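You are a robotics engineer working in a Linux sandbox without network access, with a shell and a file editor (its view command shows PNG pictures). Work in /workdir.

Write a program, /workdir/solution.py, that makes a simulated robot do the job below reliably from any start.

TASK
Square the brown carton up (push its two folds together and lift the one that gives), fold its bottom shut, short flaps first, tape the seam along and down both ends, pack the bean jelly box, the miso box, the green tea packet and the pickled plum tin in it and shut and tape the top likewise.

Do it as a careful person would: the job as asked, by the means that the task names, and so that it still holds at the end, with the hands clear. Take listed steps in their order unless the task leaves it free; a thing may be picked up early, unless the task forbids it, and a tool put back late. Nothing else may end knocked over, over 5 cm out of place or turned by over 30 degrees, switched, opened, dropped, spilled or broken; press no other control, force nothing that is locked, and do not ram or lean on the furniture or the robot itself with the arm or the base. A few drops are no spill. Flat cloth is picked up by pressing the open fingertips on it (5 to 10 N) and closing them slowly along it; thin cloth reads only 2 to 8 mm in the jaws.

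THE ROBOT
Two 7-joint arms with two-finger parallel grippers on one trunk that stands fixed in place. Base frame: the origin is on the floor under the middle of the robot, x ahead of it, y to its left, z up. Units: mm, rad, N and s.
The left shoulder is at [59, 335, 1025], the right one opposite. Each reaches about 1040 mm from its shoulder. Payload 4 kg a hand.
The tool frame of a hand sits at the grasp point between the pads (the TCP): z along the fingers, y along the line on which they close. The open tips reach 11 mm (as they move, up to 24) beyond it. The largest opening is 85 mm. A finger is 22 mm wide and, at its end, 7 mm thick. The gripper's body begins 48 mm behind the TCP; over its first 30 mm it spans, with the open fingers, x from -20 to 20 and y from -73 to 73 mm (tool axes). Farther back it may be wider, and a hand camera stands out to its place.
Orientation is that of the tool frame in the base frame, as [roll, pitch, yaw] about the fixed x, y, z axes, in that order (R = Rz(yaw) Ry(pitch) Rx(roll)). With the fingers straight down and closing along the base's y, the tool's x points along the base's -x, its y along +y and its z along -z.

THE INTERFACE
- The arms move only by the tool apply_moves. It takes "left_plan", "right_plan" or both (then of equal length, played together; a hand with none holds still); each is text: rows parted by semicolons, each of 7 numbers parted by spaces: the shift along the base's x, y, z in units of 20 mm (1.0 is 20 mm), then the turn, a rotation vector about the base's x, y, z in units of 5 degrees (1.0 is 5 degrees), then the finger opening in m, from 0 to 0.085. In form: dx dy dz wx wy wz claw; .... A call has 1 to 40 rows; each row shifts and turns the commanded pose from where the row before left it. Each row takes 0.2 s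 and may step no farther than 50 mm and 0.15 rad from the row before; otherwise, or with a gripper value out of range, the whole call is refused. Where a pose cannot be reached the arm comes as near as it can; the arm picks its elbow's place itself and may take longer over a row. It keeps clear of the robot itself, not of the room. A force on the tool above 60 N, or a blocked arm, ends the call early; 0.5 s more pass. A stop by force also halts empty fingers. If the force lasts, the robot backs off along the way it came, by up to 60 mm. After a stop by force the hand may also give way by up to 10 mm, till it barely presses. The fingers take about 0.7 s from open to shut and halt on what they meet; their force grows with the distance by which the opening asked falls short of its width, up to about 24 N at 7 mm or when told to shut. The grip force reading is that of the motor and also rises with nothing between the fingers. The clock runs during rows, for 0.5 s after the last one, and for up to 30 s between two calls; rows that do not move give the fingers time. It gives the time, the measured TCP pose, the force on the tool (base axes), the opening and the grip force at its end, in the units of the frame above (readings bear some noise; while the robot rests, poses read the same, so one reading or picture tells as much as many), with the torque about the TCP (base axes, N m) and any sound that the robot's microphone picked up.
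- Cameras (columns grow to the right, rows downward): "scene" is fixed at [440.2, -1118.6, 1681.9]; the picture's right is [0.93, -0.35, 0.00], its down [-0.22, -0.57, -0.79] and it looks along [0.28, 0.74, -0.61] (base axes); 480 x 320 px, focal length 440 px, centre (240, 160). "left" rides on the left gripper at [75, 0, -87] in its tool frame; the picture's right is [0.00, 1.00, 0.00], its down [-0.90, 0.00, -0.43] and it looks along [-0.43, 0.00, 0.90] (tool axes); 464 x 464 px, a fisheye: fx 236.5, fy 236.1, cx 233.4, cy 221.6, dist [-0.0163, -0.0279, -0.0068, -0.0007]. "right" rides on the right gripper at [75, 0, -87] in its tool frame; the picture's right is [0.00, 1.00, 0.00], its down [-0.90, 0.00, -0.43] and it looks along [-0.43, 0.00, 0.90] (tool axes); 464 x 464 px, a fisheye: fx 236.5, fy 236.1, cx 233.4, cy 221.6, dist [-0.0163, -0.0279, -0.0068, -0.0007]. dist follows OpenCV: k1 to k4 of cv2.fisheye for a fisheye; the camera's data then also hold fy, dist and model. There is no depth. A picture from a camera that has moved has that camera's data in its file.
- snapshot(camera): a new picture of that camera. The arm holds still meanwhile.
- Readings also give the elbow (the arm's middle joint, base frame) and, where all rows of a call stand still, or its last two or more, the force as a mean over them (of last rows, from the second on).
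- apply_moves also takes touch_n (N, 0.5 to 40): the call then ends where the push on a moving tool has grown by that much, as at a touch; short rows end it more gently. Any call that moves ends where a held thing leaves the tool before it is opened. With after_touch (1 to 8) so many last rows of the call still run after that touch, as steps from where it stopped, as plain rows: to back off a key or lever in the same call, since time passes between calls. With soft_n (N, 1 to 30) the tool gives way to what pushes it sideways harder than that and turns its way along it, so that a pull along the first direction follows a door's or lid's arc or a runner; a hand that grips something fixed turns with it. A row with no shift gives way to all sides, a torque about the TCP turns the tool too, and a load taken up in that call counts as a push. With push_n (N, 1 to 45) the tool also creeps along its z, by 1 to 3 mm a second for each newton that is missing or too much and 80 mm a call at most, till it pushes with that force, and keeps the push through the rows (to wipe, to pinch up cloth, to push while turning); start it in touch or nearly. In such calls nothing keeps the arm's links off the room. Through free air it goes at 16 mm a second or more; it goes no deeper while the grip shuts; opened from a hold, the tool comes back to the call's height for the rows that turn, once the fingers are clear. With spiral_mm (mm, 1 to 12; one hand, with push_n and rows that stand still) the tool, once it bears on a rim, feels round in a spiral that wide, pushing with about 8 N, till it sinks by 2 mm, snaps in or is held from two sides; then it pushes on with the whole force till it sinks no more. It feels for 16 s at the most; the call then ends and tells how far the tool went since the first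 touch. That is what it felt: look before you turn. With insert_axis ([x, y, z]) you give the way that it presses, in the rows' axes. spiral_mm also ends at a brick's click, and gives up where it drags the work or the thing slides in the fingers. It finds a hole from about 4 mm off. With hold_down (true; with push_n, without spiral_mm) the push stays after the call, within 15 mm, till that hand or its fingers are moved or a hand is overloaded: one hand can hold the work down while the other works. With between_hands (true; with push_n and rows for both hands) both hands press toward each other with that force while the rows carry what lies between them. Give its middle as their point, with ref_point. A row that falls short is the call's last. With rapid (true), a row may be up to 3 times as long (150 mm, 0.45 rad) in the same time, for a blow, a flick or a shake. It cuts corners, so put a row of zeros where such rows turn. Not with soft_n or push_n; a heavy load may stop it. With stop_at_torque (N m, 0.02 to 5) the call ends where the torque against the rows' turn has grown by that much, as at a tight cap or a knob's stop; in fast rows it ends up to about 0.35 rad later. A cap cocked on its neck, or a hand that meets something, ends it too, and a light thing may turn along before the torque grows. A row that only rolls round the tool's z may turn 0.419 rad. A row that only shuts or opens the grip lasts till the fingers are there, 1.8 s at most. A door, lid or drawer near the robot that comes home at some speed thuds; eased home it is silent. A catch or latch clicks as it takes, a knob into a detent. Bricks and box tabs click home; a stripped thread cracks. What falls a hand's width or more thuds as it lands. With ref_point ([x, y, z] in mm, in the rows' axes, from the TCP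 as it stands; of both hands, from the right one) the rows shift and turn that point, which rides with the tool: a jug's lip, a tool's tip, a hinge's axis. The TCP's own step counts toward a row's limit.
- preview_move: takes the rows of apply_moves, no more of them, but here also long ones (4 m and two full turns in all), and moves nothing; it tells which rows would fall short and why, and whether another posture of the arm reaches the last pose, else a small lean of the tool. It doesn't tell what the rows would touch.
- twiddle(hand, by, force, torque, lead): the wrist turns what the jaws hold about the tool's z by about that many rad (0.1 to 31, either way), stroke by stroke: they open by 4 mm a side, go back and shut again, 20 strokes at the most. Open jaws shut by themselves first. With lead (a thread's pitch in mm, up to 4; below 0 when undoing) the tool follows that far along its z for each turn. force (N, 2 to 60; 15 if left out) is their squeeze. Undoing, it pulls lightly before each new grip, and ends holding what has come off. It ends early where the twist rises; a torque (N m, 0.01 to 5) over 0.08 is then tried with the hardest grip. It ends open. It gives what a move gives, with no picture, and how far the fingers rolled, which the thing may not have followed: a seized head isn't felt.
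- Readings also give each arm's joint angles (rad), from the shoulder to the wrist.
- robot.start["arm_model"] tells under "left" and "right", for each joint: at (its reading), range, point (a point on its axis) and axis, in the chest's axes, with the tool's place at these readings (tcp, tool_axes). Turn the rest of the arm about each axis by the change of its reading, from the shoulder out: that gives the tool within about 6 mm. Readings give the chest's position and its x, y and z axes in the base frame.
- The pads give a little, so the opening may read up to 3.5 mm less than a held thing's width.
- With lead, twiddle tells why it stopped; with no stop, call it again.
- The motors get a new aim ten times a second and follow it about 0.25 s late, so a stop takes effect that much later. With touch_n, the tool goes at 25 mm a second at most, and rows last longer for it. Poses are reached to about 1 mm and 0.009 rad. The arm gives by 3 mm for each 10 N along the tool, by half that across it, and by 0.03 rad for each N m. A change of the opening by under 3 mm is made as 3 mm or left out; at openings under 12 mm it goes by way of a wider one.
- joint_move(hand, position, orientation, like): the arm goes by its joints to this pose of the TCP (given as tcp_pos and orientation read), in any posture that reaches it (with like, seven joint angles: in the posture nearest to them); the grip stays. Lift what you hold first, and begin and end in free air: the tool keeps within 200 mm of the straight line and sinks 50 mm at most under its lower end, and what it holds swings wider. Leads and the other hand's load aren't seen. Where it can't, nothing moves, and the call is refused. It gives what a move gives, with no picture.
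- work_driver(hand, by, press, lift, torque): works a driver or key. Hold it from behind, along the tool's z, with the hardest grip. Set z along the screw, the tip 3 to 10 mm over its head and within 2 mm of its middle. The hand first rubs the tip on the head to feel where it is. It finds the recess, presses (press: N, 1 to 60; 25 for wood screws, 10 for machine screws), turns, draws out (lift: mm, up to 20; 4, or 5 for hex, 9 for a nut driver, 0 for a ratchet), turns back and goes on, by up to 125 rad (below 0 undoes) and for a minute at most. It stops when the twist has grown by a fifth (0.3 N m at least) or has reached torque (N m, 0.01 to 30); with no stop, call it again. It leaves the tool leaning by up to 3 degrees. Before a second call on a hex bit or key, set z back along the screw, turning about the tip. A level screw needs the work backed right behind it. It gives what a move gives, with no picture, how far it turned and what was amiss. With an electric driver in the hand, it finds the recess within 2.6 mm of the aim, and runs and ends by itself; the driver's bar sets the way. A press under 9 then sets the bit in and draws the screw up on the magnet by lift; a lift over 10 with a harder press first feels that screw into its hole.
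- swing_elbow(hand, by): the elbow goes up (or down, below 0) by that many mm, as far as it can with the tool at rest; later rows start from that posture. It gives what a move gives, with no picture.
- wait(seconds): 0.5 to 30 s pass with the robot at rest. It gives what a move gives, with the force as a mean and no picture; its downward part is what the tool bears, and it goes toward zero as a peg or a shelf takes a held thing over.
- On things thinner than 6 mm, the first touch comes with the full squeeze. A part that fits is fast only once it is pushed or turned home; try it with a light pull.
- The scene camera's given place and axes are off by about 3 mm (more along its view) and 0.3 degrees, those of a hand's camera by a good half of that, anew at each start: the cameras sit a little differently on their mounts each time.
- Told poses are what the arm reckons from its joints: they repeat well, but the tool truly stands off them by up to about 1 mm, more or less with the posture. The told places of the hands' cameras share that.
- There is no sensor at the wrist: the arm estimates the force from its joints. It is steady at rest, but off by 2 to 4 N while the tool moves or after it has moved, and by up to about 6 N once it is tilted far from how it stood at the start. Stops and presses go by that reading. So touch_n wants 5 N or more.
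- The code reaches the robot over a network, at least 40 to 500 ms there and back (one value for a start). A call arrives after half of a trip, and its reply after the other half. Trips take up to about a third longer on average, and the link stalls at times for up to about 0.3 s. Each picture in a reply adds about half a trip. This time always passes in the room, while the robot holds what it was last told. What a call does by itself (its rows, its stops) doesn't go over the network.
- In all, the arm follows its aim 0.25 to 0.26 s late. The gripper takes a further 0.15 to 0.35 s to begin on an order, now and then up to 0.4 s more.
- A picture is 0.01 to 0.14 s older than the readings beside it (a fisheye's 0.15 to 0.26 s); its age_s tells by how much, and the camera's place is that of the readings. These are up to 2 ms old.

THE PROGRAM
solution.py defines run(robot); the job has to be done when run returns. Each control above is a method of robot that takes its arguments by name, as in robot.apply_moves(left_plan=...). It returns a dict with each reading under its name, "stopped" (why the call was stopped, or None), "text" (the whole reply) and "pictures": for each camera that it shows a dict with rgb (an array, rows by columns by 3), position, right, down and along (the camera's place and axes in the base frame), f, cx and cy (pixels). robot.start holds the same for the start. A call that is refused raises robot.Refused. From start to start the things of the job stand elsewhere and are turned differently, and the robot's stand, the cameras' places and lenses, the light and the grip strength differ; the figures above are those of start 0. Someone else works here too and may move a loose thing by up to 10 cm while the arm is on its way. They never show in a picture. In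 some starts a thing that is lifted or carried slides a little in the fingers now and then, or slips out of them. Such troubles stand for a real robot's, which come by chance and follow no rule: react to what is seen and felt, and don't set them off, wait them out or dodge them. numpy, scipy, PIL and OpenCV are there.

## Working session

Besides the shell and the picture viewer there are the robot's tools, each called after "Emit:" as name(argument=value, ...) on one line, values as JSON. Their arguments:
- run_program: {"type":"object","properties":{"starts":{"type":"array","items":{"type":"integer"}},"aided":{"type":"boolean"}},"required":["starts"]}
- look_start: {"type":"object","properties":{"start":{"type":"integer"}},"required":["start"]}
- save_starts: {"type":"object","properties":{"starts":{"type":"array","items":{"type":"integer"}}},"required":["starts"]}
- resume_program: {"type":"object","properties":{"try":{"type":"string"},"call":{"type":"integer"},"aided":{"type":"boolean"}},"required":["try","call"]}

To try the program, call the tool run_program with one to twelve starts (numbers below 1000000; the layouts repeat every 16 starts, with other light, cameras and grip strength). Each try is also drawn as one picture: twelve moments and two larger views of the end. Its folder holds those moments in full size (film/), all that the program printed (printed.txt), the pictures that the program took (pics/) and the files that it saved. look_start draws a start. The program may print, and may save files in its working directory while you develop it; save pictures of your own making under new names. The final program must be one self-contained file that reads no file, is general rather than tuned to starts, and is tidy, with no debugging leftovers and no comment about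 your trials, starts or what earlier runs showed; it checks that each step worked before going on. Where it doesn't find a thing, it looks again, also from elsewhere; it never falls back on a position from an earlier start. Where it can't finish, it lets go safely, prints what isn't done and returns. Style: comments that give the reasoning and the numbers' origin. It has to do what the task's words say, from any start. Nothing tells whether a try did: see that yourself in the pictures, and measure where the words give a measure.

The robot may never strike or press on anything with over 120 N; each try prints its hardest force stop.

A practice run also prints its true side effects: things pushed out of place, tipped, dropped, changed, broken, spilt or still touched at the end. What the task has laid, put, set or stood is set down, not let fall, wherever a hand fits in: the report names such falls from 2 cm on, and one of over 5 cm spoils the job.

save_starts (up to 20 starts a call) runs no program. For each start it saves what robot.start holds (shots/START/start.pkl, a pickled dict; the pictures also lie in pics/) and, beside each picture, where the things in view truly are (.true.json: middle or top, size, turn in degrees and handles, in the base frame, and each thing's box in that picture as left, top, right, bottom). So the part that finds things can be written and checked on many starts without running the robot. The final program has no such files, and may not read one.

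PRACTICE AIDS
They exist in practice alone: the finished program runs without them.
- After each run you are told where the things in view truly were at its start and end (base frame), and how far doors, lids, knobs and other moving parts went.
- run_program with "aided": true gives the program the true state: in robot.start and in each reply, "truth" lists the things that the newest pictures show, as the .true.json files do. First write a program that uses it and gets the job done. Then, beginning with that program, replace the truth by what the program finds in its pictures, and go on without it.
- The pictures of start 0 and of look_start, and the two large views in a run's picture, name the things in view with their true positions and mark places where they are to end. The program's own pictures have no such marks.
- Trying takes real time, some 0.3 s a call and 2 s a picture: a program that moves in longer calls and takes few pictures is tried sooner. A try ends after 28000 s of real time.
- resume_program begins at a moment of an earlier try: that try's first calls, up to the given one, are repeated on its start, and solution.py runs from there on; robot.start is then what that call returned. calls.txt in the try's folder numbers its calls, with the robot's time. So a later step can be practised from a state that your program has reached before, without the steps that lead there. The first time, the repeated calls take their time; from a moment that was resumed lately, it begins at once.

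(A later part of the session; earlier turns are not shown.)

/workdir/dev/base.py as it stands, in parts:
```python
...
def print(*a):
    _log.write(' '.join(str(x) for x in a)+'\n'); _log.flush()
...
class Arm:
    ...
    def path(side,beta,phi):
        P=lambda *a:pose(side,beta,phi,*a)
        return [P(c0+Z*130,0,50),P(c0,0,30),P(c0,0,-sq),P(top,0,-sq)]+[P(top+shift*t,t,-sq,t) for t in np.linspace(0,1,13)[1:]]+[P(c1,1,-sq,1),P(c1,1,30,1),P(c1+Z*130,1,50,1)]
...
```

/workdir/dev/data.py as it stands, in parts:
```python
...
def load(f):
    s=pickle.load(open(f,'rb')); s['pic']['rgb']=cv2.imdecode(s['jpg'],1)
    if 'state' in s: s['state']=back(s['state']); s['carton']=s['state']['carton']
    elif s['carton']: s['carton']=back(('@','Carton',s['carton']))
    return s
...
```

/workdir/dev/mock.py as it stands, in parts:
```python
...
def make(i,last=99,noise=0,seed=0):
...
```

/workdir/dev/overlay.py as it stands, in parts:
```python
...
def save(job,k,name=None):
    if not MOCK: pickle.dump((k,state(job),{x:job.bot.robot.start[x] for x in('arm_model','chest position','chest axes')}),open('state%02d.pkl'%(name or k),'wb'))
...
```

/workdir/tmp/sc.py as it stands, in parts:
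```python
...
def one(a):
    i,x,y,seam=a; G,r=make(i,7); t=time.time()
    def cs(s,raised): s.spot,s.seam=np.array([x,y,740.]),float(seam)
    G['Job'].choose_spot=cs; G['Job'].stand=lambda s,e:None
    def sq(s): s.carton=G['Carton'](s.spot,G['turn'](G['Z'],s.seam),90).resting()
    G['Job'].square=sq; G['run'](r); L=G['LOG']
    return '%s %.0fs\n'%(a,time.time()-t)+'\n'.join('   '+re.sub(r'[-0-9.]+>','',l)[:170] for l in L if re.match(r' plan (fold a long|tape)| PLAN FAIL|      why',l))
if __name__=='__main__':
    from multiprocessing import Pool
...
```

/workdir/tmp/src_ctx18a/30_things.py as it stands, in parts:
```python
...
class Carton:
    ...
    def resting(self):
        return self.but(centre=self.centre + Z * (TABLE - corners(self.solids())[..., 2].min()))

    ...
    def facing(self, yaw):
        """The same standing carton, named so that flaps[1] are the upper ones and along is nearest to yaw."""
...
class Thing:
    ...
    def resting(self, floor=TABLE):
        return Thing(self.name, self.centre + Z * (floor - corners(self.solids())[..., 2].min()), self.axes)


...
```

View /workdir/tmp/m.png

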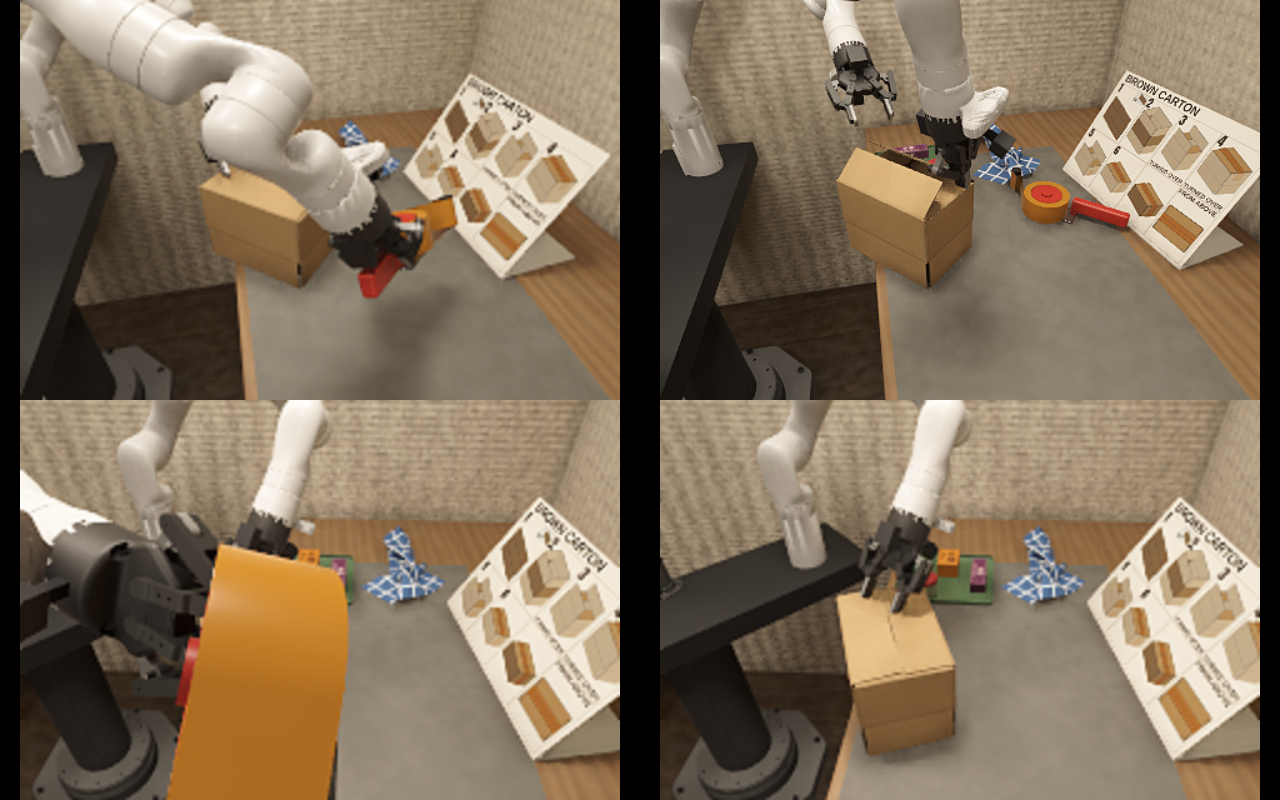

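```bash
cd /workdir && python3 - <<'E'
from PIL import Image
import json,os,numpy as np
fs=['1010/pics/171','1010/pics/176','1010/pics/187','1010/pics/194','1018/pics/187','1018/pics/195']
W=Image.new('RGB',(464*3,464*2))
for i,f in enumerate(fs):
    p='runs/081_start'+f+'_right'
    W.paste(Image.open(p+'.png'),(464*(i%3),464*(i//3)))
    d=json.load(open(p+'.json')); print(f,{k:np.round(d[k],2).tolist() for k in d if k in('position','along','right','down')})
W.save('tmp/m.png'); print(d)
E
ls runs/081_start1008/pics/*.png | xargs -n1 basename | tr '\n' ' ' | cut -c600-1100; cat dev/mock.py | head -120; cat tmp/tp.py; grep -h "grip call" runs/080_*/log.txt | awk '{$1=$2=$3="";print}' | cut -c1-60 | paste - - | head -70
```

```text
1010/pics/171 {'position': [666.6, -501.1, 1008.9], 'right': [0.01, -1.0, -0.0], 'down': [-1.0, -0.01, -0.08], 'along': [0.08, 0.0, -1.0]}
1010/pics/176 {'position': [570.1, -444.9, 1049.7], 'right': [0.97, 0.02, 0.23], 'down': [-0.08, -0.9, 0.43], 'along': [0.21, -0.43, -0.88]}
1010/pics/187 {'position': [668.7, -498.3, 1029.0], 'right': [-0.0, -1.0, 0.0], 'down': [-1.0, 0.0, -0.07], 'along': [0.07, -0.0, -1.0]}
1010/pics/194 {'position': [715.5, -297.3, 1114.0], 'right': [-0.88, 0.48, 0.03], 'down': [0.17, 0.24, 0.95], 'along': [0.45, 0.84, -0.3]}
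1018/pics/187 {'position': [787.3, 73.6, 1002.7], 'right': [0.87, -0.49, 0.0], 'down': [-0.49, -0.87, -0.08], 'along': [0.04, 0.07, -1.0]}
1018/pics/195 {'position': [658.6, -80.3, 999.9], 'right': [-0.69, 0.67, -0.27], 'down': [0.2, 0.54, 0.82], 'along': [0.69, 0.51, -0.51]}
{'position': [658.6, -80.3, 999.9], 'right': [-0.6923, 0.6698, -0.2685], 'down': [0.2047, 0.539, 0.817], 'along': [0.6919, 0.5107, -0.5104], 'f': 236.5, 'cx': 233.4, 'cy': 221.6, 'fy': 236.1, 'dist': [-0.0163, -0.0279, -0.0068, -0.0007], 'model': 'fisheye', 'age_s': 0.222}
left.png 177_right.png 181_left.png 182_right.png 184_left.png 185_right.png 192_left.png 193_right.png 198_right.png 201_right.png 205_right.png 209_right.png 211_right.png 213_right.png 218_right.png 223_right.png 265_right.png 274_right.png 276_right.png 281_right.png 282_left.png 283_right.png 287_left.png 288_right.png 295_left.png 296_right.png 304_left.png 305_right.png 311_left.png 312_right.png 315_left.png 316_right.png 322_left.png 324_left.png 329_left.png 330_right.png 337_left.png 3
import sys,json,pickle,glob,re,time,os; sys.path.insert(0,'/workdir/dev'); os.environ['OMP_NUM_THREADS']=os.environ['OPENBLAS_NUM_THREADS']='1'
import numpy as np, build
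from scipy.spatial.transform import Rotation as Rot
def make(i,last=99,noise=0,seed=0):
    G={}; exec(compile(build.dev(last,verbose=False,mock=True),'sol','exec'),G); st=pickle.load(open(f'/workdir/shots/{i}/start.pkl','rb')); rng=np.random.default_rng(seed)
    class R:
        class Refused(Exception): pass
        def __init__(s):
            s.start=st; s.arm={h:G['Arm'](st,h) for h in G['HANDS']}; s.q={h:np.array(st[h+'_joint angles']) for h in s.arm}; s.g={h:85 for h in s.arm}; s.t=0
            s.cmd={h:(np.array(st[h+'_tcp_pos']),Rot.from_euler('xyz',st[h+'_orientation']).as_matrix()) for h in s.arm}
        def out(s):
            o=dict(text='',stopped=None,clock=s.t)
            for h in s.arm: o.update({h+'_tcp_pos':s.cmd[h][0],h+'_orientation':Rot.from_matrix(s.cmd[h][1]).as_euler('xyz'),h+'_finger_gap':s.g[h],h+'_force':[0,0,0],h+'_joint angles':s.q[h],h+'_finger_force':0})
            return o
        def apply_moves(s,**k):
            for h in s.arm:
                if h+'_plan' in k:
                    rows=np.array([[float(x) for x in r.split()] for r in k[h+'_plan'].split(';')])
                    for r in rows:
                        s.cmd[h]=(s.cmd[h][0]+r[:3]*20,Rot.from_rotvec(np.radians(r[3:6]*5)).as_matrix()@s.cmd[h][1]); s.g[h]=max(r[6]*1000,20*(h in G['JOB'][0].bot.carrying))
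                        s.q[h]=s.arm[h].track(s.q[h][None],*s.cmd[h],2)[0][0]
            s.t+=len(rows)*.2+.8; o=s.out(); o['text']='heard: snap' if getattr(G['JOB'][0].bot,'tag','')=='cut' else 'heard: rip' if G['JOB'][0].grip else ''; return o
        def wait(s,seconds): s.t+=seconds; return s.out()
        def joint_move(s,hand,position,orientation,like):
            s.q[hand]=np.array(like); s.cmd[hand]=(np.array(position),Rot.from_euler('xyz',orientation).as_matrix()); s.t+=3.3; return s.out()
    J=G['Job']; L=json.load(open(f'/workdir/dev/layouts/{i}.json')); T=L['T']
    def survey(s):
        s.room=G['Room'](np.array(L['room'][0]),L['room'][1]); tt=G['true_thing']
        s.things={t.name:t for t in [tt(n,T[n]) for n in ('red tape gun','green tray',*G['GOODS'])]}
        s.carton=G['truth_carton'](T,None); s.carton.flaps=np.nan_to_num(s.carton.flaps)
    J.survey=survey
    if os.environ.get('STAND'):
        def stand(s): s.carton=G['Carton'](s.spot,G['turn'](G['Z'],s.seam),90).resting()
        J.square=stand; qt=J.quarter_turn; J.quarter_turn=lambda s,i,e=None:qt(s,i,e) if i else None
    for n in dir(J):
        if n.startswith('see_'): setattr(J,n,lambda s,*a,**k:90 if 0 else True)
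        if n.startswith('check_'): setattr(J,n,lambda s,*a,**k:True)
    def droop(s):
        sl=int(os.environ.get('SLANT',48)); g=G['gun_grip'](sl,-51 if sl<55 else -48); s.hold_gun((g[0]+[0,0,-3*(sl<55)],g[1])); return True
    J.see_grip=droop
    J.check_there=lambda s,h,slack:slack!=3
    J.see_flaps=lambda s,w:s.carton.flaps[1,w].min()
    return G,R()
def one(a):
    i,last=a; G,r=make(i,last); t=time.time(); G['run'](r); open(f'/workdir/tmp/mock{i}.txt','w').write('\n'.join(G['LOG'])+'\n'); L=G['LOG']
    sc=[];k=None
    for l in L:
        if l.startswith('=='): k=l.split()[1]
        if l.startswith(' plan'):
            v=float(re.search(r'=(\d\.\d\d)',l).group(1))
            if v<.65: sc.append('%s:%s=%.2f'%(k,l.split()[1],v))
    f=max([n for n,l in enumerate(L) if 'PLAN FAIL' in l],default=None); sc+=['SLID']*sum('plan slide' in l for l in L)
    return '%2d %s %s | %s (%.0fs)'%(i,' '.join(l.strip() for l in L if 'spot' in l),' '.join(sc),L[-1][:700],time.time()-t)+(''.join('\n     '+l[:250] for l in L[f:-1]) if f and 'no way' in L[-1] or "get at" in L[-1] else '')
if __name__=='__main__':
    from multiprocessing import Pool
    ids=[int(x) for x in sys.argv[1].split(',')] if sys.argv[1]!='all' else range(16); last=int(sys.argv[2]) if len(sys.argv)>2 else 99
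    for s in Pool(2).imap(one,[(i,last) for i in ids]): print(s,flush=True)
import sys,pickle,glob; sys.path.insert(0,'/workdir/dev')
from mock import *
def one(a):
    d,stt,slant=a
    n=int(d.split('start')[1]); G,r=make(n%16,1); j=G['Job'](r); k,s,st=pickle.load(open(d+'/state%02d.pkl'%stt,'rb')); G['restore'](j,s)
    f=max(f for f in glob.glob(d+'/shot*.pkl') if int(f[-7:-4])<=s['_n']); sh=pickle.load(open(f,'rb')); j.bot.last.update({h+'_joint angles':sh['q'][h] for h in G['HANDS']}); j.bot.last['left_finger_gap']=62
    j.things.pop('tape gun',None); g=G['gun_grip'](slant,-51); j.hold_gun((g[0]+[0,0,-3],g[1]))
    try: p=G['best_plan'](j.bot,'tape',[(G['plan_tape'],j.carton,j.grip,j.holding,j.around())])
    except Exception as e: pass
    return '%s %d s%d off %s %.0f  %s'%(d[5:],stt,slant,np.round((j.carton.centre-j.spot)@j.carton.axes)[:2],G['bearing'](j.carton.axes[:,0])-j.seam,' '.join(re.sub(r'[-0-9.]+>','',l) for l in G['LOG'])[:260])
if __name__=='__main__':
    from multiprocessing import Pool
    ds=sys.argv[1].split(','); 
    for s in Pool(2).imap(one,[('runs/0%s_start%s'%tuple(d.split('_')),k,sl) for d in ds for k in (7,17) for sl in map(int,sys.argv[2].split(','))]): print(s,flush=True)
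   place [-48.7 -18. 3.1] slant 61 stayed True centre err [-	   place [-50.7 -18. 0.8] slant 60 stayed True centre err [-
   place [-54.5 -18. 7.6] slant 63 stayed False centre err [	   place [-55.7 -18. 6.1] slant 53 stayed False centre err [
   place [-56.1 -18. 6.5] slant 53 stayed True centre err [ 	   place [-48.8 -18. 2.2] slant 60 stayed True centre err [-
   place [-50.1 -18. 2.2] slant 58 stayed True centre err [ 	   place [-53.4 -18. 19.3] slant 69 stayed False centre err 
   place [-52.5 -18. 16. ] slant 65 stayed False centre err 	   place [-52.9 -18. 14.4] slant 64 stayed True centre err [
   place [-51.2 -18. -4. ] slant 53 stayed False centre err 	   place [-52.6 -18. -1. ] slant 54 stayed True centre err [
   place [-54.4 -18. 0.7] slant 55 stayed True centre err [ 	   place [-51.8 -18. -4.8] slant 52 stayed False centre err 
   place [-52.5 -18. -3.8] slant 53 stayed True centre err [	   place [-50. -18. -1.] slant 52 stayed False centre err [-
   place [-51.2 -18. -0. ] slant 52 stayed False centre err 	   place [-49.8 -18. -2.8] slant 52 stayed False centre err 
   place [-51.1 -18. -6.1] slant 49 stayed False centre err 	   place [-50.4 -18. -4.1] slant 51 stayed False centre err 
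   place [-50.8 -18. -3. ] slant 50 stayed True centre err [	   place [-53.6 -18. -1.6] slant 53 stayed False centre err 
   place [-50.6 -18. -6. ] slant 51 stayed True centre err [	   place [-55. -18. 2.1] slant 49 stayed False centre err [ 
   place [-53.2 -18. 3.9] slant 49 stayed True centre err [ 	   place [-57. -18. 5.5] slant 52 stayed False centre err [ 
   place [-55.9 -18. 2.2] slant 50 stayed True centre err [ 	   place [-55. -18. 1.1] slant 48 stayed False centre err [ 
   place [-53.4 -18. 3.3] slant 50 stayed True centre err [ 	   place [-56. -18. 5.] slant 51 stayed False centre err [ 5
   place [-56.1 -18. 3.7] slant 50 stayed True centre err [ 	   place [-50.3 -18. -1.2] slant 53 stayed False centre err 
   place [-47.4 -18. -4.4] slant 51 stayed True centre err [	   place [-50.9 -18. -0.9] slant 55 stayed False centre err 
   place [-51.9 -18. -2.1] slant 50 stayed False centre err 	   place [-51.3 -18. -2.8] slant 49 stayed True centre err [
   place [-51.4 -18. -2.6] slant 48 stayed False centre err 	   place [-47.2 -18. -7.5] slant 47 stayed True centre err [
   place [-52. -18. -1.6] slant 49 stayed False centre err [	   place [-52.1 -18. -2.8] slant 49 stayed True centre err [
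   place [-51.7 -18. -0.1] slant 52 stayed False centre err 	   place [-50.1 -18. -3.8] slant 51 stayed True centre err [
   place [-52.1 -18. -2.3] slant 53 stayed False centre err 	   place [-52. -18. -0.5] slant 53 stayed True centre err [ 
   place [-51.4 -18. 1.5] slant 54 stayed False centre err [	   place [-50. -18. -1.7] slant 53 stayed True centre err [0
   place [-51.3 -18. -1.5] slant 54 stayed True centre err [	   place [-52.9 -18. -3.9] slant 49 stayed False centre err 
   place [-51.9 -18. -1.9] slant 50 stayed True centre err [	   place [-50.2 -18. -3. ] slant 50 stayed False centre err 
   place [-51.9 -18. -2.3] slant 49 stayed True centre err [	   place [-53. -18. -0.9] slant 52 stayed False centre err [
   place [-51. -18. -2.6] slant 51 stayed True centre err [-	   place [-49.3 -18. -5.9] slant 48 stayed False centre err 
   place [-53.2 -18. -2.7] slant 50 stayed True centre err [	   place [-54.2 -18. -0.6] slant 52 stayed False centre err 
   place [-52.1 -18. -2.6] slant 51 stayed True centre err [	   place [-50.1 -18. -4.1] slant 49 stayed False centre err 
   place [-50. -18. -4.4] slant 48 stayed True centre err [-	   place [-52.6 -18. -1.9] slant 51 stayed False centre err 
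   place [-51.2 -18. -3.9] slant 50 stayed True centre err [	   place [-49.9 -18. -1.2] slant 52 stayed False centre err 
   place [-49.4 -18. -2. ] slant 51 stayed True centre err [	   place [-52.4 -18. -0.4] slant 53 stayed False centre err 
   place [-49.8 -18. -5.6] slant 49 stayed False centre err 	   place [-50.7 -18. -5.7] slant 48 stayed True centre err [
   place [-50.2 -18. -0.7] slant 51 stayed False centre err 	   place [-51. -18. -6.] slant 50 stayed True centre err [-2
   place [-54.3 -18. -2.4] slant 53 stayed False centre err 	   place [-50.5 -18. -2.6] slant 51 stayed False centre err 
   place [-51.1 -18. -2.6] slant 51 stayed True centre err [	   place [-50.8 -18. -2.9] slant 49 stayed False centre err 
   place [-50.3 -18. -2.7] slant 49 stayed False centre err 	   place [-51. -18. -1.] slant 51 stayed False centre err [-
   place [-51.1 -18. -2.9] slant 51 stayed False centre err 	   place [-51. -18. -4.8] slant 49 stayed False centre err [
   place [-51.9 -18. -4.4] slant 48 stayed True centre err [	   place [-54.8 -18. -2.8] slant 52 stayed False centre err 
   place [-52.9 -18. -4.2] slant 50 stayed True centre err [	   place [-51.2 -18. -4.7] slant 49 stayed False centre err 
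   place [-51.5 -18. -3.5] slant 49 stayed True centre err [	   place [-54. -18. -3.9] slant 50 stayed False centre err [
   place [-52.5 -18. -5.8] slant 50 stayed True centre err [	   place [-46.8 -18. -2.3] slant 59 stayed True centre err [
   place [-49.9 -18. 3.2] slant 61 stayed True centre err [ 	   place [-49.3 -18. 0.2] slant 60 stayed True centre err [ 
   place [-47.9 -18. -1. ] slant 59 stayed True centre err [	   place [-48.2 -18. 0.1] slant 55 stayed False centre err [
   place [-49.7 -18. 2.3] slant 54 stayed False centre err [	   place [-50.1 -18. 2.3] slant 54 stayed True centre err [ 
   place [-50.3 -18. 3.3] slant 54 stayed True centre err [ 	   place [-49.2 -18. 2.6] slant 54 stayed True centre err [-
   place [-51.5 -18. 1.1] slant 51 stayed False centre err [	   place [-52.8 -18. -0.9] slant 51 stayed True centre err [
   place [-54.6 -18. -0.7] slant 53 stayed False centre err 	   place [-53.3 -18. 0.9] slant 52 stayed False centre err [
   place [-53.8 -18. 0.9] slant 52 stayed True centre err [-	   place [-53. -18. 0.3] slant 48 stayed False centre err [-
   place [-54.4 -18. -0.4] slant 49 stayed True centre err [	   place [-55.8 -18. 0.4] slant 51 stayed False centre err [
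   place [-54.1 -18. 1.3] slant 50 stayed False centre err [	   place [-54.1 -18. 0.6] slant 49 stayed True centre err [-
```

View /workdir/tmp/m.png

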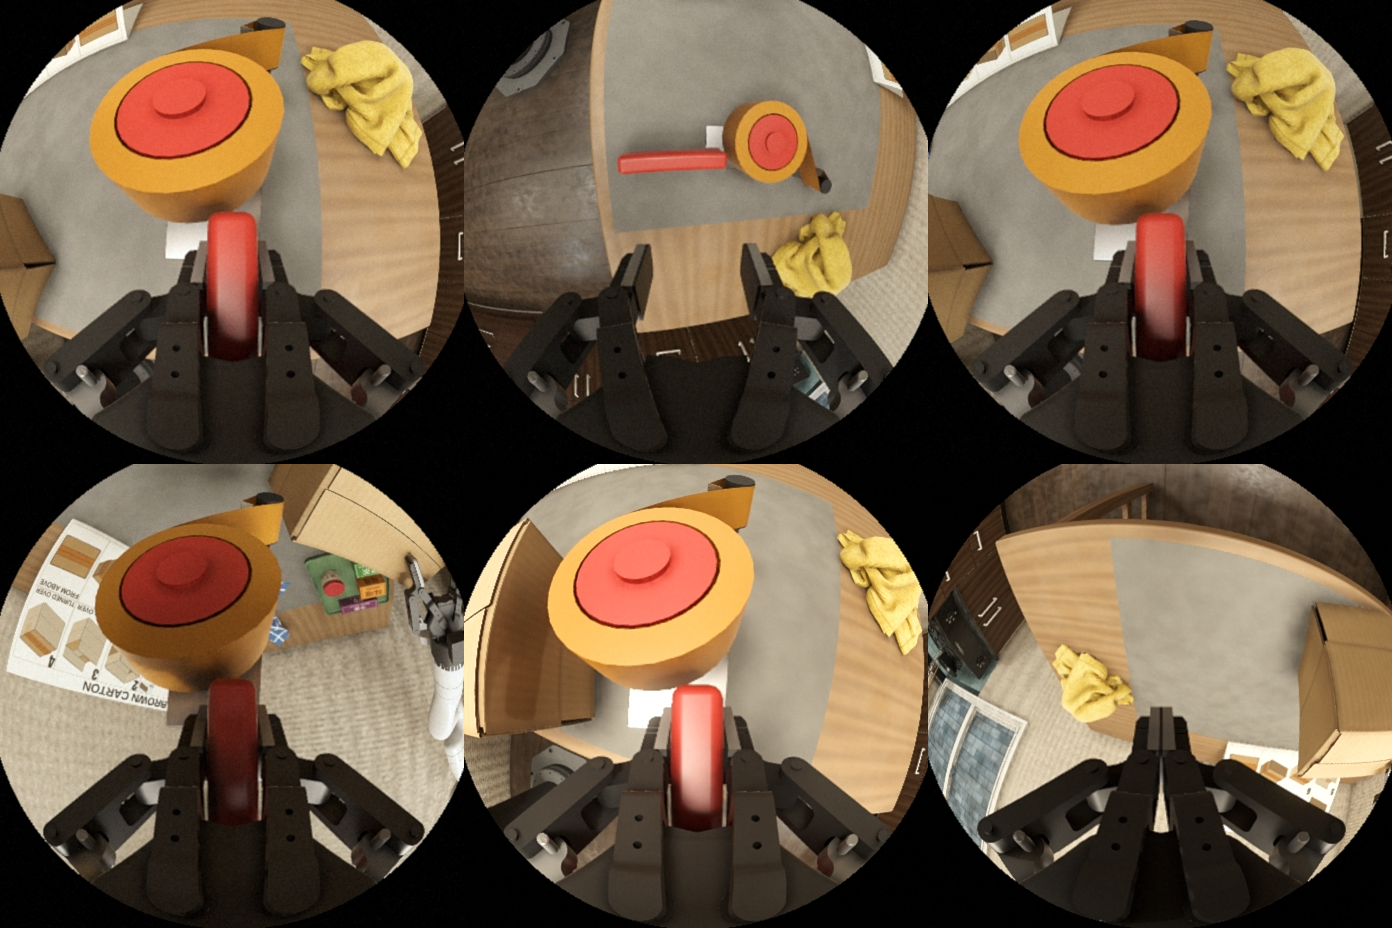

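```bash
cd /workdir && cat > tmp/t2.py <<'E'
import sys,pickle,glob; sys.path.insert(0,'/workdir/dev'); import os; os.environ['STAND']='1'
from mock import *
def one(a):
    i,slant,dx,dy,dyaw=a; os.environ['SLANT']=str(slant); G,r=make(i,7); t=time.time(); J=G['Job']
    J.stand=lambda s,e:None
    def sq(s): s.carton=G['Carton'](s.spot+[dx,dy,0],G['turn'](G['Z'],s.seam+dyaw),90).resting()
    J.square=sq; J.put_in_place=lambda s:setattr(s,'carton',s.carton.facing(s.seam))
    G['run'](r); L=G['LOG']
    return '%s %.0fs\n'%(a,time.time()-t)+'\n'.join('   '+re.sub(r'[-0-9.]+>','',l)[:200] for l in L if re.match(r'.*spot| plan (tape)| PLAN FAIL|      why',l))
if __name__=='__main__':
    from multiprocessing import Pool
    for s in Pool(2).imap(one,eval(sys.argv[1])): print(s,flush=True)
E
timeout 200 python3 tmp/t2.py "[(2,48,0,0,0),(0,48,0,0,0),(2,58,0,0,0),(0,58,0,0,0)]"; grep -h "spot" runs/080_start818/log.txt runs/080_start816/log.txt | head; grep -n "PASSABLE\b" src/*.py | head -3; grep -n "^GOOD\|^REACH\|^BENT" src/*.py
```

```text
(2, 48, 0, 0, 0) 11s
      spot [ 610.3 -119.   740. ] -42.0
    plan tape the seam =1.00 1.00 4s ['r az-164 ln61', 'l az101 ln62']
(0, 48, 0, 0, 0) 10s
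      spot [ 611. -116.  740.] -42.0
    plan tape the seam =0.95 0.95 3s ['r az-149 ln51', 'l az83 ln46']
(2, 58, 0, 0, 0) 9s
      spot [ 610.3 -119.   740. ] -42.0
    plan tape the seam =1.00 1.00 2s ['r az-145 ln60', 'l az93 ln66']
(0, 58, 0, 0, 0) 10s
      spot [ 611. -116.  740.] -42.0
    plan tape the seam =1.00 1.00 4s ['r az-148 ln62', 'l az80 ln46']
   spot [ 610.3 -124.6  740. ] -45.0
   spot [ 609.4 -160.   740. ] -48.0
src/40_planner.py:7:GOOD, PASSABLE = 0.7, 0.3
src/50_motion.py:12:        self.carrying, self.random, self.passable = set(), np.random.default_rng(0), PASSABLE
src/80_job.py:775:            self.bot.passable = PASSABLE / 2 ** self.again
src/20_body.py:9:REACH = (245.0, 728.0)      # from the shoulder to the wrist's centre, at the elbow's two limits
src/20_body.py:10:BENT = 0.42                 # a wrist that is bent by this much (rad) is well clear of straight
src/40_planner.py:7:GOOD, PASSABLE = 0.7, 0.3
```

```bash
cd /workdir && sed -n 1,149p src/40_planner.py; grep -n "class Room" -A48 src/30_things.py; grep -n "^GUN_BALLS\|^ROLL\|^HANDLE_Y\|^GUN_HEIGHT" -A1 src/30_things.py
```

```text
# ---------------------------------------------------------------------------------------
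# Planning. A score of 1 means that every ball has the room it wants, 0 that one touches.
# ---------------------------------------------------------------------------------------

GOOD, PASSABLE = 0.7, 0.3


def fittest(score):
    """Which candidates pass; if hardly any do, those that come nearest, so that better ones can be bred from them."""
    return np.argsort(-score, kind="stable")[:max(12, (score > 0.05).sum())]


class Plan:
    """Many candidate ways for one or both hands through the same stages, of which one is chosen.

    fill(plan, *arguments) draws the free choices and adds the stages. Given a parent, the
    choices are drawn near to those of its best candidates.
    """

    def __init__(self, fill, arguments, random, count, parent=None, spread=0.0):
        self.arguments, self.random, self.count, self.parent, self.spread = arguments, random, count, parent, spread
        self.draws, self.stages, self.solids, self.ways, self.cost = [], [], [], {}, {}
        self.other = {}     # from which pose on a resting arm will be where (as balls), if not where it is
        self.busy = ()      # hands that are at work already, and so must go on from their present posture
        self.through = ()   # hands whose wrist has to pass through straight, which it does with the elbow well out
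        self.correction = np.eye(3), 0 * Z, 0 * Z
        self.score, self.merit, self.best, self.joints, self.elite = -99.0, -99.0, {}, {}, []
        fill(self, *arguments)

    def some(self, low, high):
        draw = self.random.uniform(0, 1, self.count)
        if self.parent:
            bred = np.resize(self.parent.draws[len(self.draws)][self.parent.elite], self.count)
            draw = np.clip(bred + self.random.normal(0, self.spread, self.count) * (np.arange(self.count) > 1), 0, 0.999)
        self.draws.append(draw)
        return low + (high - low) * draw

    def any(self, *choices):
        return np.array(choices)[self.some(0, len(choices)).astype(int)]

    def add(self, stage, solids, **poses):
        """Appends a pose for each hand (one left out stays), with poses between for the checks."""
        full = lambda a, *shape: np.broadcast_to(a, (self.count, *shape))
        poses = {h: Pose(full(p.place, 3), full(p.tool, 3, 3), p.gap, full(p.press, 3)) for h, p in poses.items()}
        poses = {**{h: way[-1] for h, way in self.ways.items()}, **poses}
        lines = {h: between((way[-1].place, way[-1].tool), (poses[h].place, poses[h].tool), 32, 0.3)
                 for h, way in self.ways.items()}
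        parts = max([n for n, _ in lines.values()], default=1)
        for k in range(1, parts + 1):
            for hand, pose in poses.items():
                self.ways.setdefault(hand, []).append(Pose(*lines[hand][1](k / parts), pose.gap) if k < parts else pose)
            self.stages.append(stage if k == parts else None)
            self.solids.append(solids)

    def poses(self, *stages):
        """The chosen poses of these stages, for each hand."""
        return {h: [Pose(p.place[self.best[h]] + p.press[self.best[h]], p.tool[self.best[h]], p.gap).carried(*self.correction)
                    for p, stage in zip(way, self.stages) if stage in stages] for h, way in self.ways.items()}

    def follow(self, planned, seen):
        """Moves the plan with a thing that isn't quite where it was planned for. Tells whether that will do."""
        self.correction = seen.axes @ planned.axes.T, planned.centre, level(seen.centre, planned.centre[2])
        return near(planned, seen)

    def outcome(self):
        spin, start, end = self.correction
        return self.result.turned(spin, end + spin @ (self.result.centre - start))

    def placed(self, arm, hand, k, which):
        """The hand's balls at the kth pose of some candidates: centres, radius and room."""
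        pose, balls = self.ways[hand][k], arm.hand(self.ways[hand][k].gap)
        return pose.place[which, None] + balls[:, :3] @ flip(pose.tool[which]), balls[:, 3], balls[:, 4]

    def shortlist(self, arm, hand, now, still):
        """One hand's best (bonus, score, candidate, postures); still is the resting arm's balls, if any."""
        def room(k, centres, radius, wanted):
            free = np.hstack([distance(centres[:, part], self.solids[k], (radius + wanted)[part].max())
                              for part in np.array_split(np.arange(len(radius)), 1 + len(radius) // 30)])
            balls = [still] + [balls for first, balls in self.other.items() if first <= k]
            if balls[-1] is not None:
                free = np.minimum(free, distance_to_balls(centres, balls[-1]) - 8)
            return ((free - radius) / wanted).min(1)

        way, cost = self.ways[hand], self.cost.get(hand, 0) + np.zeros(self.count)
        score = np.minimum(1, np.min([arm.stretch(p.place + p.press, p.tool) for p in way], 0))
        top = fittest(score)
        if score.max() < -1.5:
            return []
        for k in range(len(way)):
            score[top] = np.minimum(score[top], room(k, *self.placed(arm, hand, k, top)))
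            top = top[fittest(score[top])]
        top = top[np.argsort(cost[top] - score[top])[:40]]

        # Postures for the first pose: from the present one, and from seeds all over the joints' ranges.
        seeds = 1 if hand in self.busy else max(20, 120 // len(top))
        which = np.repeat(top, seeds)
        q = self.random.uniform(arm.low, arm.high, (len(which), 7))
        q[:, 0], q[:, 1], q[:, 3] = q[:, 0] * 0.6, np.abs(q[:, 1]) * 0.7, np.abs(q[:, 3])
        for k in range(min(seeds, 5)):
            q[k::seeds] = now + self.random.normal(0, 0.15 * k, (len(top), 7))
        if self.parent and seeds > 1:
            q[5::seeds] = self.parent.joints[hand][0]
        q = wrap(arm.track(q, way[0].place[which], way[0].tool[which], 22, 1e-3)[0], 2 * np.pi)
        score, path = score[which], np.zeros((len(which), 0, 7))
        for k, pose in enumerate(way):
            q, error, points = arm.track(q, pose.place[which], pose.tool[which], 3)
            links = arm.links(points)
            own = norm(links[:, :3, None] - self.placed(arm, hand, k, which)[0][:, None, ::3]).min((1, 2))
            score = np.min([score, 2 - error / 2, arm.ease(q, k and hand in self.through), (own - 75) / 40,
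                            arm.spare(points, pose.place[which]) / 2, room(k, links, LINKS[:, 3], LINKS[:, 4])], 0)
            if not k and hand not in self.busy:     # what joint_move has to get to
                score = np.minimum(score, (arm.elbow_rise(points) - 20) / 40)
            if not k and hand in self.through:      # else the elbow swings inward, against the trunk
                score = np.minimum(score, (arm.elbow_swing(points) - 5) / 20)
            alive = fittest(score)
            q, which, score, path = q[alive], which[alive], score[alive], np.hstack([path, q[:, None]])[alive]
        # An elbow that is high and on its own side leaves the most freedom for the steps to come.
        elbow = (points[alive, 3] - arm.shoulder) @ vec(0, 0.4 * SIDE[hand], 1)
        if hand in self.through:
            elbow = 3 * np.minimum(SIDE[hand] * (arm.forward(path[:, 0])[2][:, 3] - arm.shoulder)[:, 1], 260)
        travel = np.abs(path[:, 0] - now).max(1) + 2 * (path[:, 0, 5] * now[5] < 0)     # a wrist that flips swings wide
        bonus = elbow / 2000 - cost[which] - 0.05 * travel
        chosen = []
        for i in np.argsort(-score - bonus):
            if len(chosen) < 60 and sum(c[2] == which[i] for c in chosen) < 2:
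                chosen.append((bonus[i], score[i], which[i], path[i]))
        return chosen

    def choose(self, bot):
        hands = list(self.ways)
        still = bot.balls(OTHER[hands[0]]) if len(hands) == 1 else None
        lists = []
        for hand in hands:
            lists.append(self.shortlist(bot.arms[hand], hand, bot.joints(hand), still))
            if not lists[-1]:
                return self
        bodies = {}

        def body(hand, entry):
            if id(entry) not in bodies:
                bodies[id(entry)] = [bot.arms[hand].body(q[None], pose.gap) for q, pose in zip(entry[3], self.ways[hand])]
            return bodies[id(entry)]

        def apart(a, b):
            # The robot itself refuses to bring its two arms nearer than about 8 mm.
            return min(((cdist(p[0], q[0]) - s[:, :1] - t[:, 0] - 8) / np.maximum(s[:, 1:], t[:, 1])).min()
                       for (p, s), (q, t) in zip(body(hands[0], a), body(hands[1], b)))
171:class Room:
172-    """The table by its front left corner, where it meets the side wall, and the way into its depth."""
173-
174-    def __init__(self, corner, yaw):
175-        self.corner, self.yaw = level(corner, TABLE), yaw
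176-        self.deep, self.leftward = heading(yaw), heading(yaw + 90)
177-        at = lambda depth, left, z: self.corner + self.deep * depth + self.leftward * left + Z * z
178-        self.table = block((1000, 2000, 200), at(500, -1000, -100), yaw)
179-        self.rest = np.vstack([
180-            block((5000, 400, 3000), at(0, 190, 0), yaw),           # the wall, taken 10 mm nearer
181-            block((560, 2000, 640), at(720, -1000, 0), yaw),        # the instruction card and all behind it
182-            block((400, 4000, 3000), at(880, -1000, 0), yaw),       # the back wall
183-            block((1200, 400, 3000), at(400, -1700, 0), yaw),       # the furniture beyond the table's right end
184-            block((4000, 4000, 400), (0, 0, 1900)),                 # nothing is known of what is higher up
185-            block((170, 380, 80), at(385, -230, 0), yaw),           # the cloth behind the tray
186-            block((400, 440, 1000), (-230, 0, TABLE + 500)),        # the robot's trunk, between its arms
187-            block((320, 910, 200), (0, 0, TABLE - 100)),            # the robot's stand and its arms' feet
188-            block((100, 110, 640), (59, 332, TABLE)), block((100, 110, 640), (59, -332, TABLE))])
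189-
190-    def depth(self, points):
191-        return (points - self.corner) @ self.deep
107:GUN_HEIGHT, HANDLE_Y = 29.0, -18.0
108:ROLL, ROLL_RADIUS = np.array([38.0, 9.0, 0.0]), 54.0
109:ROLLER, ROLLER_RADIUS = np.array([142.0, -50.5, 0.0]), 12.0
110-HANDLE = block((130, 22, 34), (-88, HANDLE_Y, 0))
111:GUN_BALLS = np.array(
112-    [(x, HANDLE_Y, 0, 17, 15) for x in (-138, -108, -78)]
```

```bash
cd /workdir && for f in runs/080_*/log.txt runs/078_*/log.txt; do echo -n "$(basename $(dirname $f)): "; grep -A1 "plan tape the seam" $f | grep -E "plan tape|why" | sed -E "s/ plan tape the seam //; s/\[.*//" | tr '\n' '|' | cut -c1-260; echo; done; sed -n 250,329p src/70_plans.py; grep -n "def ease" -A16 src/20_body.py; cat dev/overlay.py | sed -n 90,175p | cut -c1-260
```

```text
080_start611: =0.93 0.90>0.93 2s |=1.00 1.00 3s |

080_start619: =0.85 0.84>0.85>0.85 8s |

080_start816: =0.71 0.56>0.69>0.69>0.69>0.70>0.71 23s |

080_start817: =0.87 0.77>0.86>0.87 10s |=0.88 0.85>0.87>0.88 8s |

080_start818: =0.75 0.71>0.75>0.75>0.75>0.75>0.75 23s |=1.00 1.00 2s |

080_start821: =0.58 0.53>0.58>0.58>0.57>0.57>0.57 13s |      why: 0.58 r ease leave69|=1.00 1.00 5s |

080_start823: =0.69 0.53>0.61>0.69>0.69>0.67>0.67 12s |      why: 0.69 r ease on25|=1.00 1.00 3s |

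080_start824: =0.67 0.57>0.66>0.67>0.67>0.67>0.67 11s |      why: 0.67 r ease down60|=1.00 1.00 3s |

080_start826: =0.55 0.50>0.55>0.55>0.55>0.55>0.55 10s |      why: 0.55 r reach start0 ; 0.65 apart along39 |

080_start828: =0.69 0.69>0.69>0.69>0.69>0.69>0.69 10s |      why: 0.69 r ease let go66|=1.00 1.00 2s |

080_start829: =1.00 0.60>1.00 5s |=0.78 0.26>0.78>0.67>0.69>0.64 9s |=0.96 0.70>0.96 4s |

080_start831: =0.64 0.40>0.51>0.58>0.64>0.60>0.60 13s |      why: 0.73 r ease on26|=0.95 0.95 4s |

078_start609: =0.82 0.80>0.82>0.82>0.82 20s |=1.00 1.00 3s |

078_start611: 
078_start612: =0.72 0.70>0.72>0.72>0.72>0.70>0.72 30s |=1.00 1.00 4s |

078_start613: =1.00 1.00 7s |=0.90 0.90>0.90 9s |

078_start614: =0.80 0.68>0.74>0.74>0.78>0.80 54s |=1.00 1.00 3s |

078_start615: =1.00 1.00 11s |=1.00 1.00 17s |=1.00 1.00 8s |

078_start616: =0.67 0.61>0.66>0.67>0.67>0.67>0.67 24s |      why: 0.67 r ease let go64|=1.00 1.00 4s |

078_start618: 
078_start619: =0.71 0.60>0.71>0.71>0.71>0.71>0.71 34s |

078_start620: =0.74 0.67>0.70>0.70>0.73>0.74>0.74 8s |=1.00 1.00 2s |

078_start621: =0.94 0.55>0.94 10s |=1.00 1.00 3s |=1.00 0.88>1.00 15s |

078_start622: =1.00 1.00 4s |=1.00 1.00 6s |


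    The fingers span 100 mm, the flaps' tips as they stand nearly as much. So the tilted hand first
    takes the wall's flap down to 80 degrees, where its tip is nearest to the other's, and then catches that.
    The other hand is in the pose waiting meanwhile.
    """
    other, out, own = (wall + 2) % 4, carton.wall(wall)[1], carton.axes[:, 1] * SIDE[hand]
    aside, lean, roll = plan.some(20, 46), plan.some(-12, 20), plan.any(0, 180)
    plan.cost[hand] = np.abs(lean - 6) / 300 + np.abs(aside - 36) / 200

    def add(stage, state, rises=(0, 0), shift=0, press=0):
        one, two = (state.on_flap(i, FLAP, own * col(aside))[0] + Z * rise for i, rise in zip((wall, other), rises))
        tilt = np.degrees(np.arctan2((two - one)[0, 2], (one - two)[0] @ out))
        tool = over_edge(out, tilt, lean * (np.cross(out, Z) @ own), roll)
        pose = touch((one + two) / 2 + out * shift, tool, 85, -Z * cosd(tilt) - out * sind(tilt))
        plan.add(stage, around(state), **{hand: pose.pressing(-Z * press), OTHER[hand]: waiting})

    tipped = carton.folded(wall, max(80, carton.flaps[1, wall]))
    add("start", carton, (44, 60), 7)
    add("over", carton, (6, 28), 7)
    add("catch", tipped, (0, 10))
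    add("catch", tipped.folded(other, tipped.flaps[1, wall]), press=2)
    add("span", carton.folded([wall, other], SPANNED), press=4)


SPANNED = 94.0  # the angle to which the short flaps are pressed
HOLD = 15.0     # aimed this far below the top, a hand presses with about 20 N; the four flaps push back with 14


def plan_long_flap(plan, hand, carton, around, short=None, later=None):
    """A hand folds the long flap on its side and presses it down.

    For the first long flap the other hand spans the short ones, beginning with the wall short, and then withdraws.
    The left hand will then spread its fingers aslant over the seam to hold both flaps, near the
    end where the tape arrives last: so it turns their line level and 35 degrees or more off the seam.
    later is the other arm's balls by then, if it has no part in this plan.
    """
    wall, other = 1 + SIDE[hand], OTHER[hand]
    along, across, _ = carton.axes.T
    out = across * SIDE[hand]
    # Till a long flap is held down, only the tips' broad side is safe against slipping off the edge.
    tilt, lean, roll = plan.some(16, 30), plan.some(-58, 58), plan.any(*range(90, 450, 180 if short else 90))
    tool, more = over_edge(out, tilt, lean, roll), plan.some(0, 35)
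    shift = along * col(plan.some(-42, -10) if hand == "left" else plan.some(22 if short else -25, 70))
    radius = plan.some(38, 56)
    plan.cost = {hand: (roll % 180 == 0) / 20 + more / 500 + (56 - radius) / 200 - tilt / 100 * bool(short)}

    def push(angle):
        if angle <= 50:
            return on_edge(carton, wall, angle, shift, tilt, tool)
        # From here on the fingers slide down the face, away from the seam; the other hand keeps the carton in place.
        late = (angle - 50) / 40
        point, into = carton.folded(wall, angle).on_flap(wall, FLAP + (radius - FLAP) * late, shift)
        return touch(point, turn(np.cross(Z, out), more * late) @ tool, 0, into).pressing(into * 3)

    begin = push(max(carton.flaps[1, wall] - 4, 0)).pressing(0 * Z)
    if short:
        plan_span(plan, other, carton, short, around, begin + Z * 35 + out * 45)
        carton, spanning = carton.folded([1, 3], SPANNED), plan.ways[other][-1].pressing(0 * Z)
    else:
        plan.add("start", around(carton), **{hand: begin + Z * 35 + out * 20})
    plan.add("near", around(carton), **{hand: begin + Z * 8})
    for angle in (0, 12, 25, 38, 50, 63, 76, 90):
        plan.result = carton.folded(wall, angle)
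        if angle > carton.flaps[1, wall] - 8:
            plan.add("fold", around(plan.result), **{hand: push(angle)})
    plan.add("press", around(plan.result), **{hand: push(90).pressing(-Z * HOLD)})
    if short:
        plan.add("withdraw", around(plan.result), **{other: spanning.back(110)})
        plan.add("withdraw", around(plan.result), **{other: spanning.back(110) + heading(bearing(-out) + plan.some(-90, 90)) * 70})
    shut = around(carton.folded([0, 2], 90))
    if hand == "right":
        plan.other[len(plan.stages)] = later
        plan.add("wait", shut, right=push(90))
        plan.add("leave", shut, right=push(90) + Z * 20)
        plan.add("leave", shut, right=push(90).back(110) + Z * 70)
        return
    finger, point = plan.any(-1, 1), plan.result.on_flap(wall, radius, shift)[0]
    least = np.degrees(np.arcsin((WIDE / 2 - radius + 18) / (62 + TIP_THICK)))
    level_tool = aim(bearing(out) + least + (66 - least) * plan.some(0, 1), plan.some(28, 70), 90 - 90 * finger)
    plan.cost["left"] = plan.cost["left"] + norm(rotvec(level_tool @ flip(push(90).tool))) / 10
97:    def ease(self, q, through=False):
98-        """The same for the joints' limits and the straight postures, which the robot doesn't like to pass."""
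99-        limits = np.delete(np.minimum(q - self.low, self.high - q), 3, 1) / (0.4, 0.3, 0.4, 0.4, 0.2, 0.5)
100-        return np.min([limits.min(1), np.abs(q[:, 5]) / 0.3 + through, q[:, 1] / 0.15, q[:, 3] / 0.15], 0)
101-
102-    @staticmethod
103-    def elbow_rise(points):
104-        """How far the elbow stands above the line from shoulder to wrist. joint_move shuns less than 35 mm."""
105-        line, upper = unit(points[:, 5] - points[:, 1]), points[:, 3] - points[:, 1]
106-        return upper[:, 2] - line[:, 2] * dot(upper, line)
107-
108-    def elbow_swing(self, points):
109-        """How far (degrees) the elbow has swung outward about that line."""
110-        line, upper = unit(points[:, 5] - points[:, 1]), points[:, 3] - points[:, 1]
111-        across = unit(np.cross(Z, line))
112-        return np.degrees(np.arctan2(dot(upper, across) * np.sign(self.shoulder[1]), dot(upper, np.cross(line, across))))
113-
    return self
Plan.choose=choose
_best=best_plan
def best_plan(bot,what,plans,*a):
    bot.tried=[]; bot.plans=[]; t=time.time()
    try: p=_best(bot,what,plans,*a)
    except Trouble:
        log(' PLAN FAIL',what,bot.tried)
        for q in bot.plans[:6]: log('      why:',explain(q,bot))
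        raise
    d=lambda h:(lambda z:'%s az%d ln%d'%(h[0],bearing(-z),np.degrees(np.arccos(-z[2]))))(p.ways[h][len(p.stages)//2].tool[p.best[h]][:,2])
    if what!='stand back' or p.score<.7: log(' plan',what,'=%.2f'%p.score,' '.join(bot.tried),'%.0fs'%(time.time()-t),[d(h) for h in p.ways])
    if p.score<.7: log('      why:',explain(p,bot))
    bot.plan=p; return p
def record(self,cam):
    b=self.bot; b.cur={t['name']:t for t in b.last.get('truth',[])}
    if b.n!=b.Tn+1: b.T={}
    b.Tn=b.n; b.T.update(b.cur)
    pickle.dump(dict(n=b.n,cam=cam,step=self.stepname,pic={k:v for k,v in b.last['pictures'][cam].items() if k!='rgb'},jpg=cv2.imencode('.png',b.last['pictures'][cam]['rgb'])[1],truth=b.cur,
        q={h:b.joints(h) for h in HANDS},gap={h:b.gap(h) for h in HANDS},state=state(self)),open('shot%03d.pkl'%b.n,'wb')); return b.cur
def snap(self,cam): self.bot.call('snapshot',camera=cam); return record(self,cam)
_view=Scene.view
def view(self,hand): v=_view(self,hand); record(self,hand); return v
Scene.view=view
def flaps_text(T):
    return ' '.join('%s=%g'%(''.join(w[:2] for w in n.split()[2:]),t['now']) for n,t in T.items() if 'now' in t and (n.endswith('left wall') or 'flap' in n and abs(t['now'])>.9))
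def film(self,st):
    T=snap(self,'scene'); c=truth_carton(T); o=''
    if c is not None:
        c=renamed(c,self.carton); d=(c.centre-self.carton.centre)@self.carton.axes; o='off %s %s'%(np.round(d).astype(int),np.round(np.degrees(rotvec(self.carton.axes.T@c.axes))).astype(int))
    log('      ##',flaps_text(T),o)
Job.film=film
def truth_carton(T,old=None):
    from scipy.optimize import least_squares
    P={n[13:]:t for n,t in T.items() if n.startswith('brown carton ') and 'pivot' in t}; names=('front','left','back','right')
    if len(P)<3 or not any('wall' in n for n in P) or not any('flap' in n for n in P): return None
    w=next(n for n in P if 'wall' in n); skew=P[w]['now']; skew=180-skew if w=='back wall' else skew
    flaps=np.array([[P.get('%s %s flap'%(n,m),{}).get('now',np.nan) for n in names] for m in('bottom','top')],float)
    def res(x):
        c=Carton(x[:3],Rotation.from_rotvec(x[3:]).as_matrix(),skew); r=[]
        for n,t in P.items():
            i=names.index(n.split()[0]); mid,out,_,_=c.wall(i)
            if 'wall' in n: r+=[mid+out*CARD/2-t['centre'],(-c.axes[:,2]-t['axis'])*100]
            else:
                e=int('top' in n); r+=[c.flap(i,e)[0]+out*CARD/2-t['pivot'],(np.cross(out,c.axes[:,2])*(2*e-1)-t['axis'])*100]
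        return np.concatenate(r)
    up=-unit(A(*P[w]['axis'])); o=np.cross(up,[.3,.5,.81])
    f=min((least_squares(res,np.r_[P[w]['centre'],rotvec(frame(up,turn(up,a)@o))],max_nfev=15) for a in(0,120,240)),key=lambda f:f.cost)
    if np.abs(f.fun).max()>4: log('   truth fit residual',np.abs(f.fun).max())
    return Carton(f.x[:3],Rotation.from_rotvec(f.x[3:]).as_matrix(),skew,flaps)
def renamed(c,old):
    """the same carton in the naming nearest to old"""
    best=None
    for sa,su in itertools.product((1,-1),repeat=2):
        al,up=c.axes[:,0]*sa,c.axes[:,2]*su; ax=np.column_stack([al,np.cross(up,al),up]); f=c.flaps[::su]
        f=f[:,[0 if sa*su>0 else 2,1 if sa>0 else 3,2 if sa*su>0 else 0,3 if sa>0 else 1]]
        o=Carton(c.centre,ax,c.skew if su>0 else 180-c.skew,f); s=np.trace(ax.T@old.axes)
        if best is None or s>best[0]: best=s,o
    o=best[1]; o.flaps=np.where(np.isnan(o.flaps),old.flaps,o.flaps); return o
def change(a,b): return norm(a.centre-b.centre),np.degrees(norm(rotvec(a.axes@b.axes.T)))
def true_thing(name,t):
    c=A(*t['centre'])
    return Thing(GUN if 'gun' in name else TRAY if 'tray' in name else name,c,turn(Z,t['yaw'])@turn(Y,t['tilt']))
def vs_truth(self,t):
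    T=self.bot.T; I=lambda v:np.round(v).astype(int)
    if t.name=='carton':
        c=truth_carton(T)
        if c is None: return '(no truth)',0
        c=renamed(c,t); e=t.centre-c.centre; a=np.degrees(norm(rotvec(t.axes@c.axes.T))); df=np.abs(np.clip(c.flaps,-5,90)-np.clip(t.flaps,-5,90)).max()
        return 'err %s %.0fdeg skew %.1f/%.1f'%(I(e),a,t.skew,c.skew)+(' flaps %s/%s'%(I(t.flaps).tolist(),I(c.flaps).tolist()) if df>5 else ''),max(norm(e)/4.5,a/2,abs(t.skew-c.skew)/2,df/8)
    x=T.get({GUN:'red tape gun',TRAY:'green tray'}.get(t.name,t.name))
    if not x: return '(no truth)',0
    e=t.centre-x['centre']; a=wrap(bearing(t.axes[:,0])-x['yaw'],360 if t.name==GUN else .01 if t.name==TIN else 180)
    return 'err %s %.0fdeg tilt %g'%(I(e),a,x['tilt']),max(norm(e)/4.5,abs(a)/3)
_find=find
def find(*a):
    t,f=_find(*a); JOB[0].bot.fit='%.2f/%.0f/%.1f'%(f.support,f.worth,f.grasp)
    if not f.convincing(): log('      unconvincing',t.name,'call',JOB[0].bot.n,JOB[0].bot.fit,vs_truth(JOB[0],t)[0])
    return t,f
JOB=[]
def watch(name,which):
    f=getattr(Scene,name)
    def g(self,*a,**k):
        old=which(self,*a); r=f(self,*a,**k); t=which(self,*a); txt,bad=vs_truth(self,t); d=change(t,old)
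        if bad>1 or d[0]>6 or d[1]>3 or name=='see_flaps': log('   %s%s %s call %d moved %.0fmm %.0fdeg %s %s'%('!!'*int(bad>2),name,t.name,self.bot.n,*d,txt,self.bot.fit))
        return r
```

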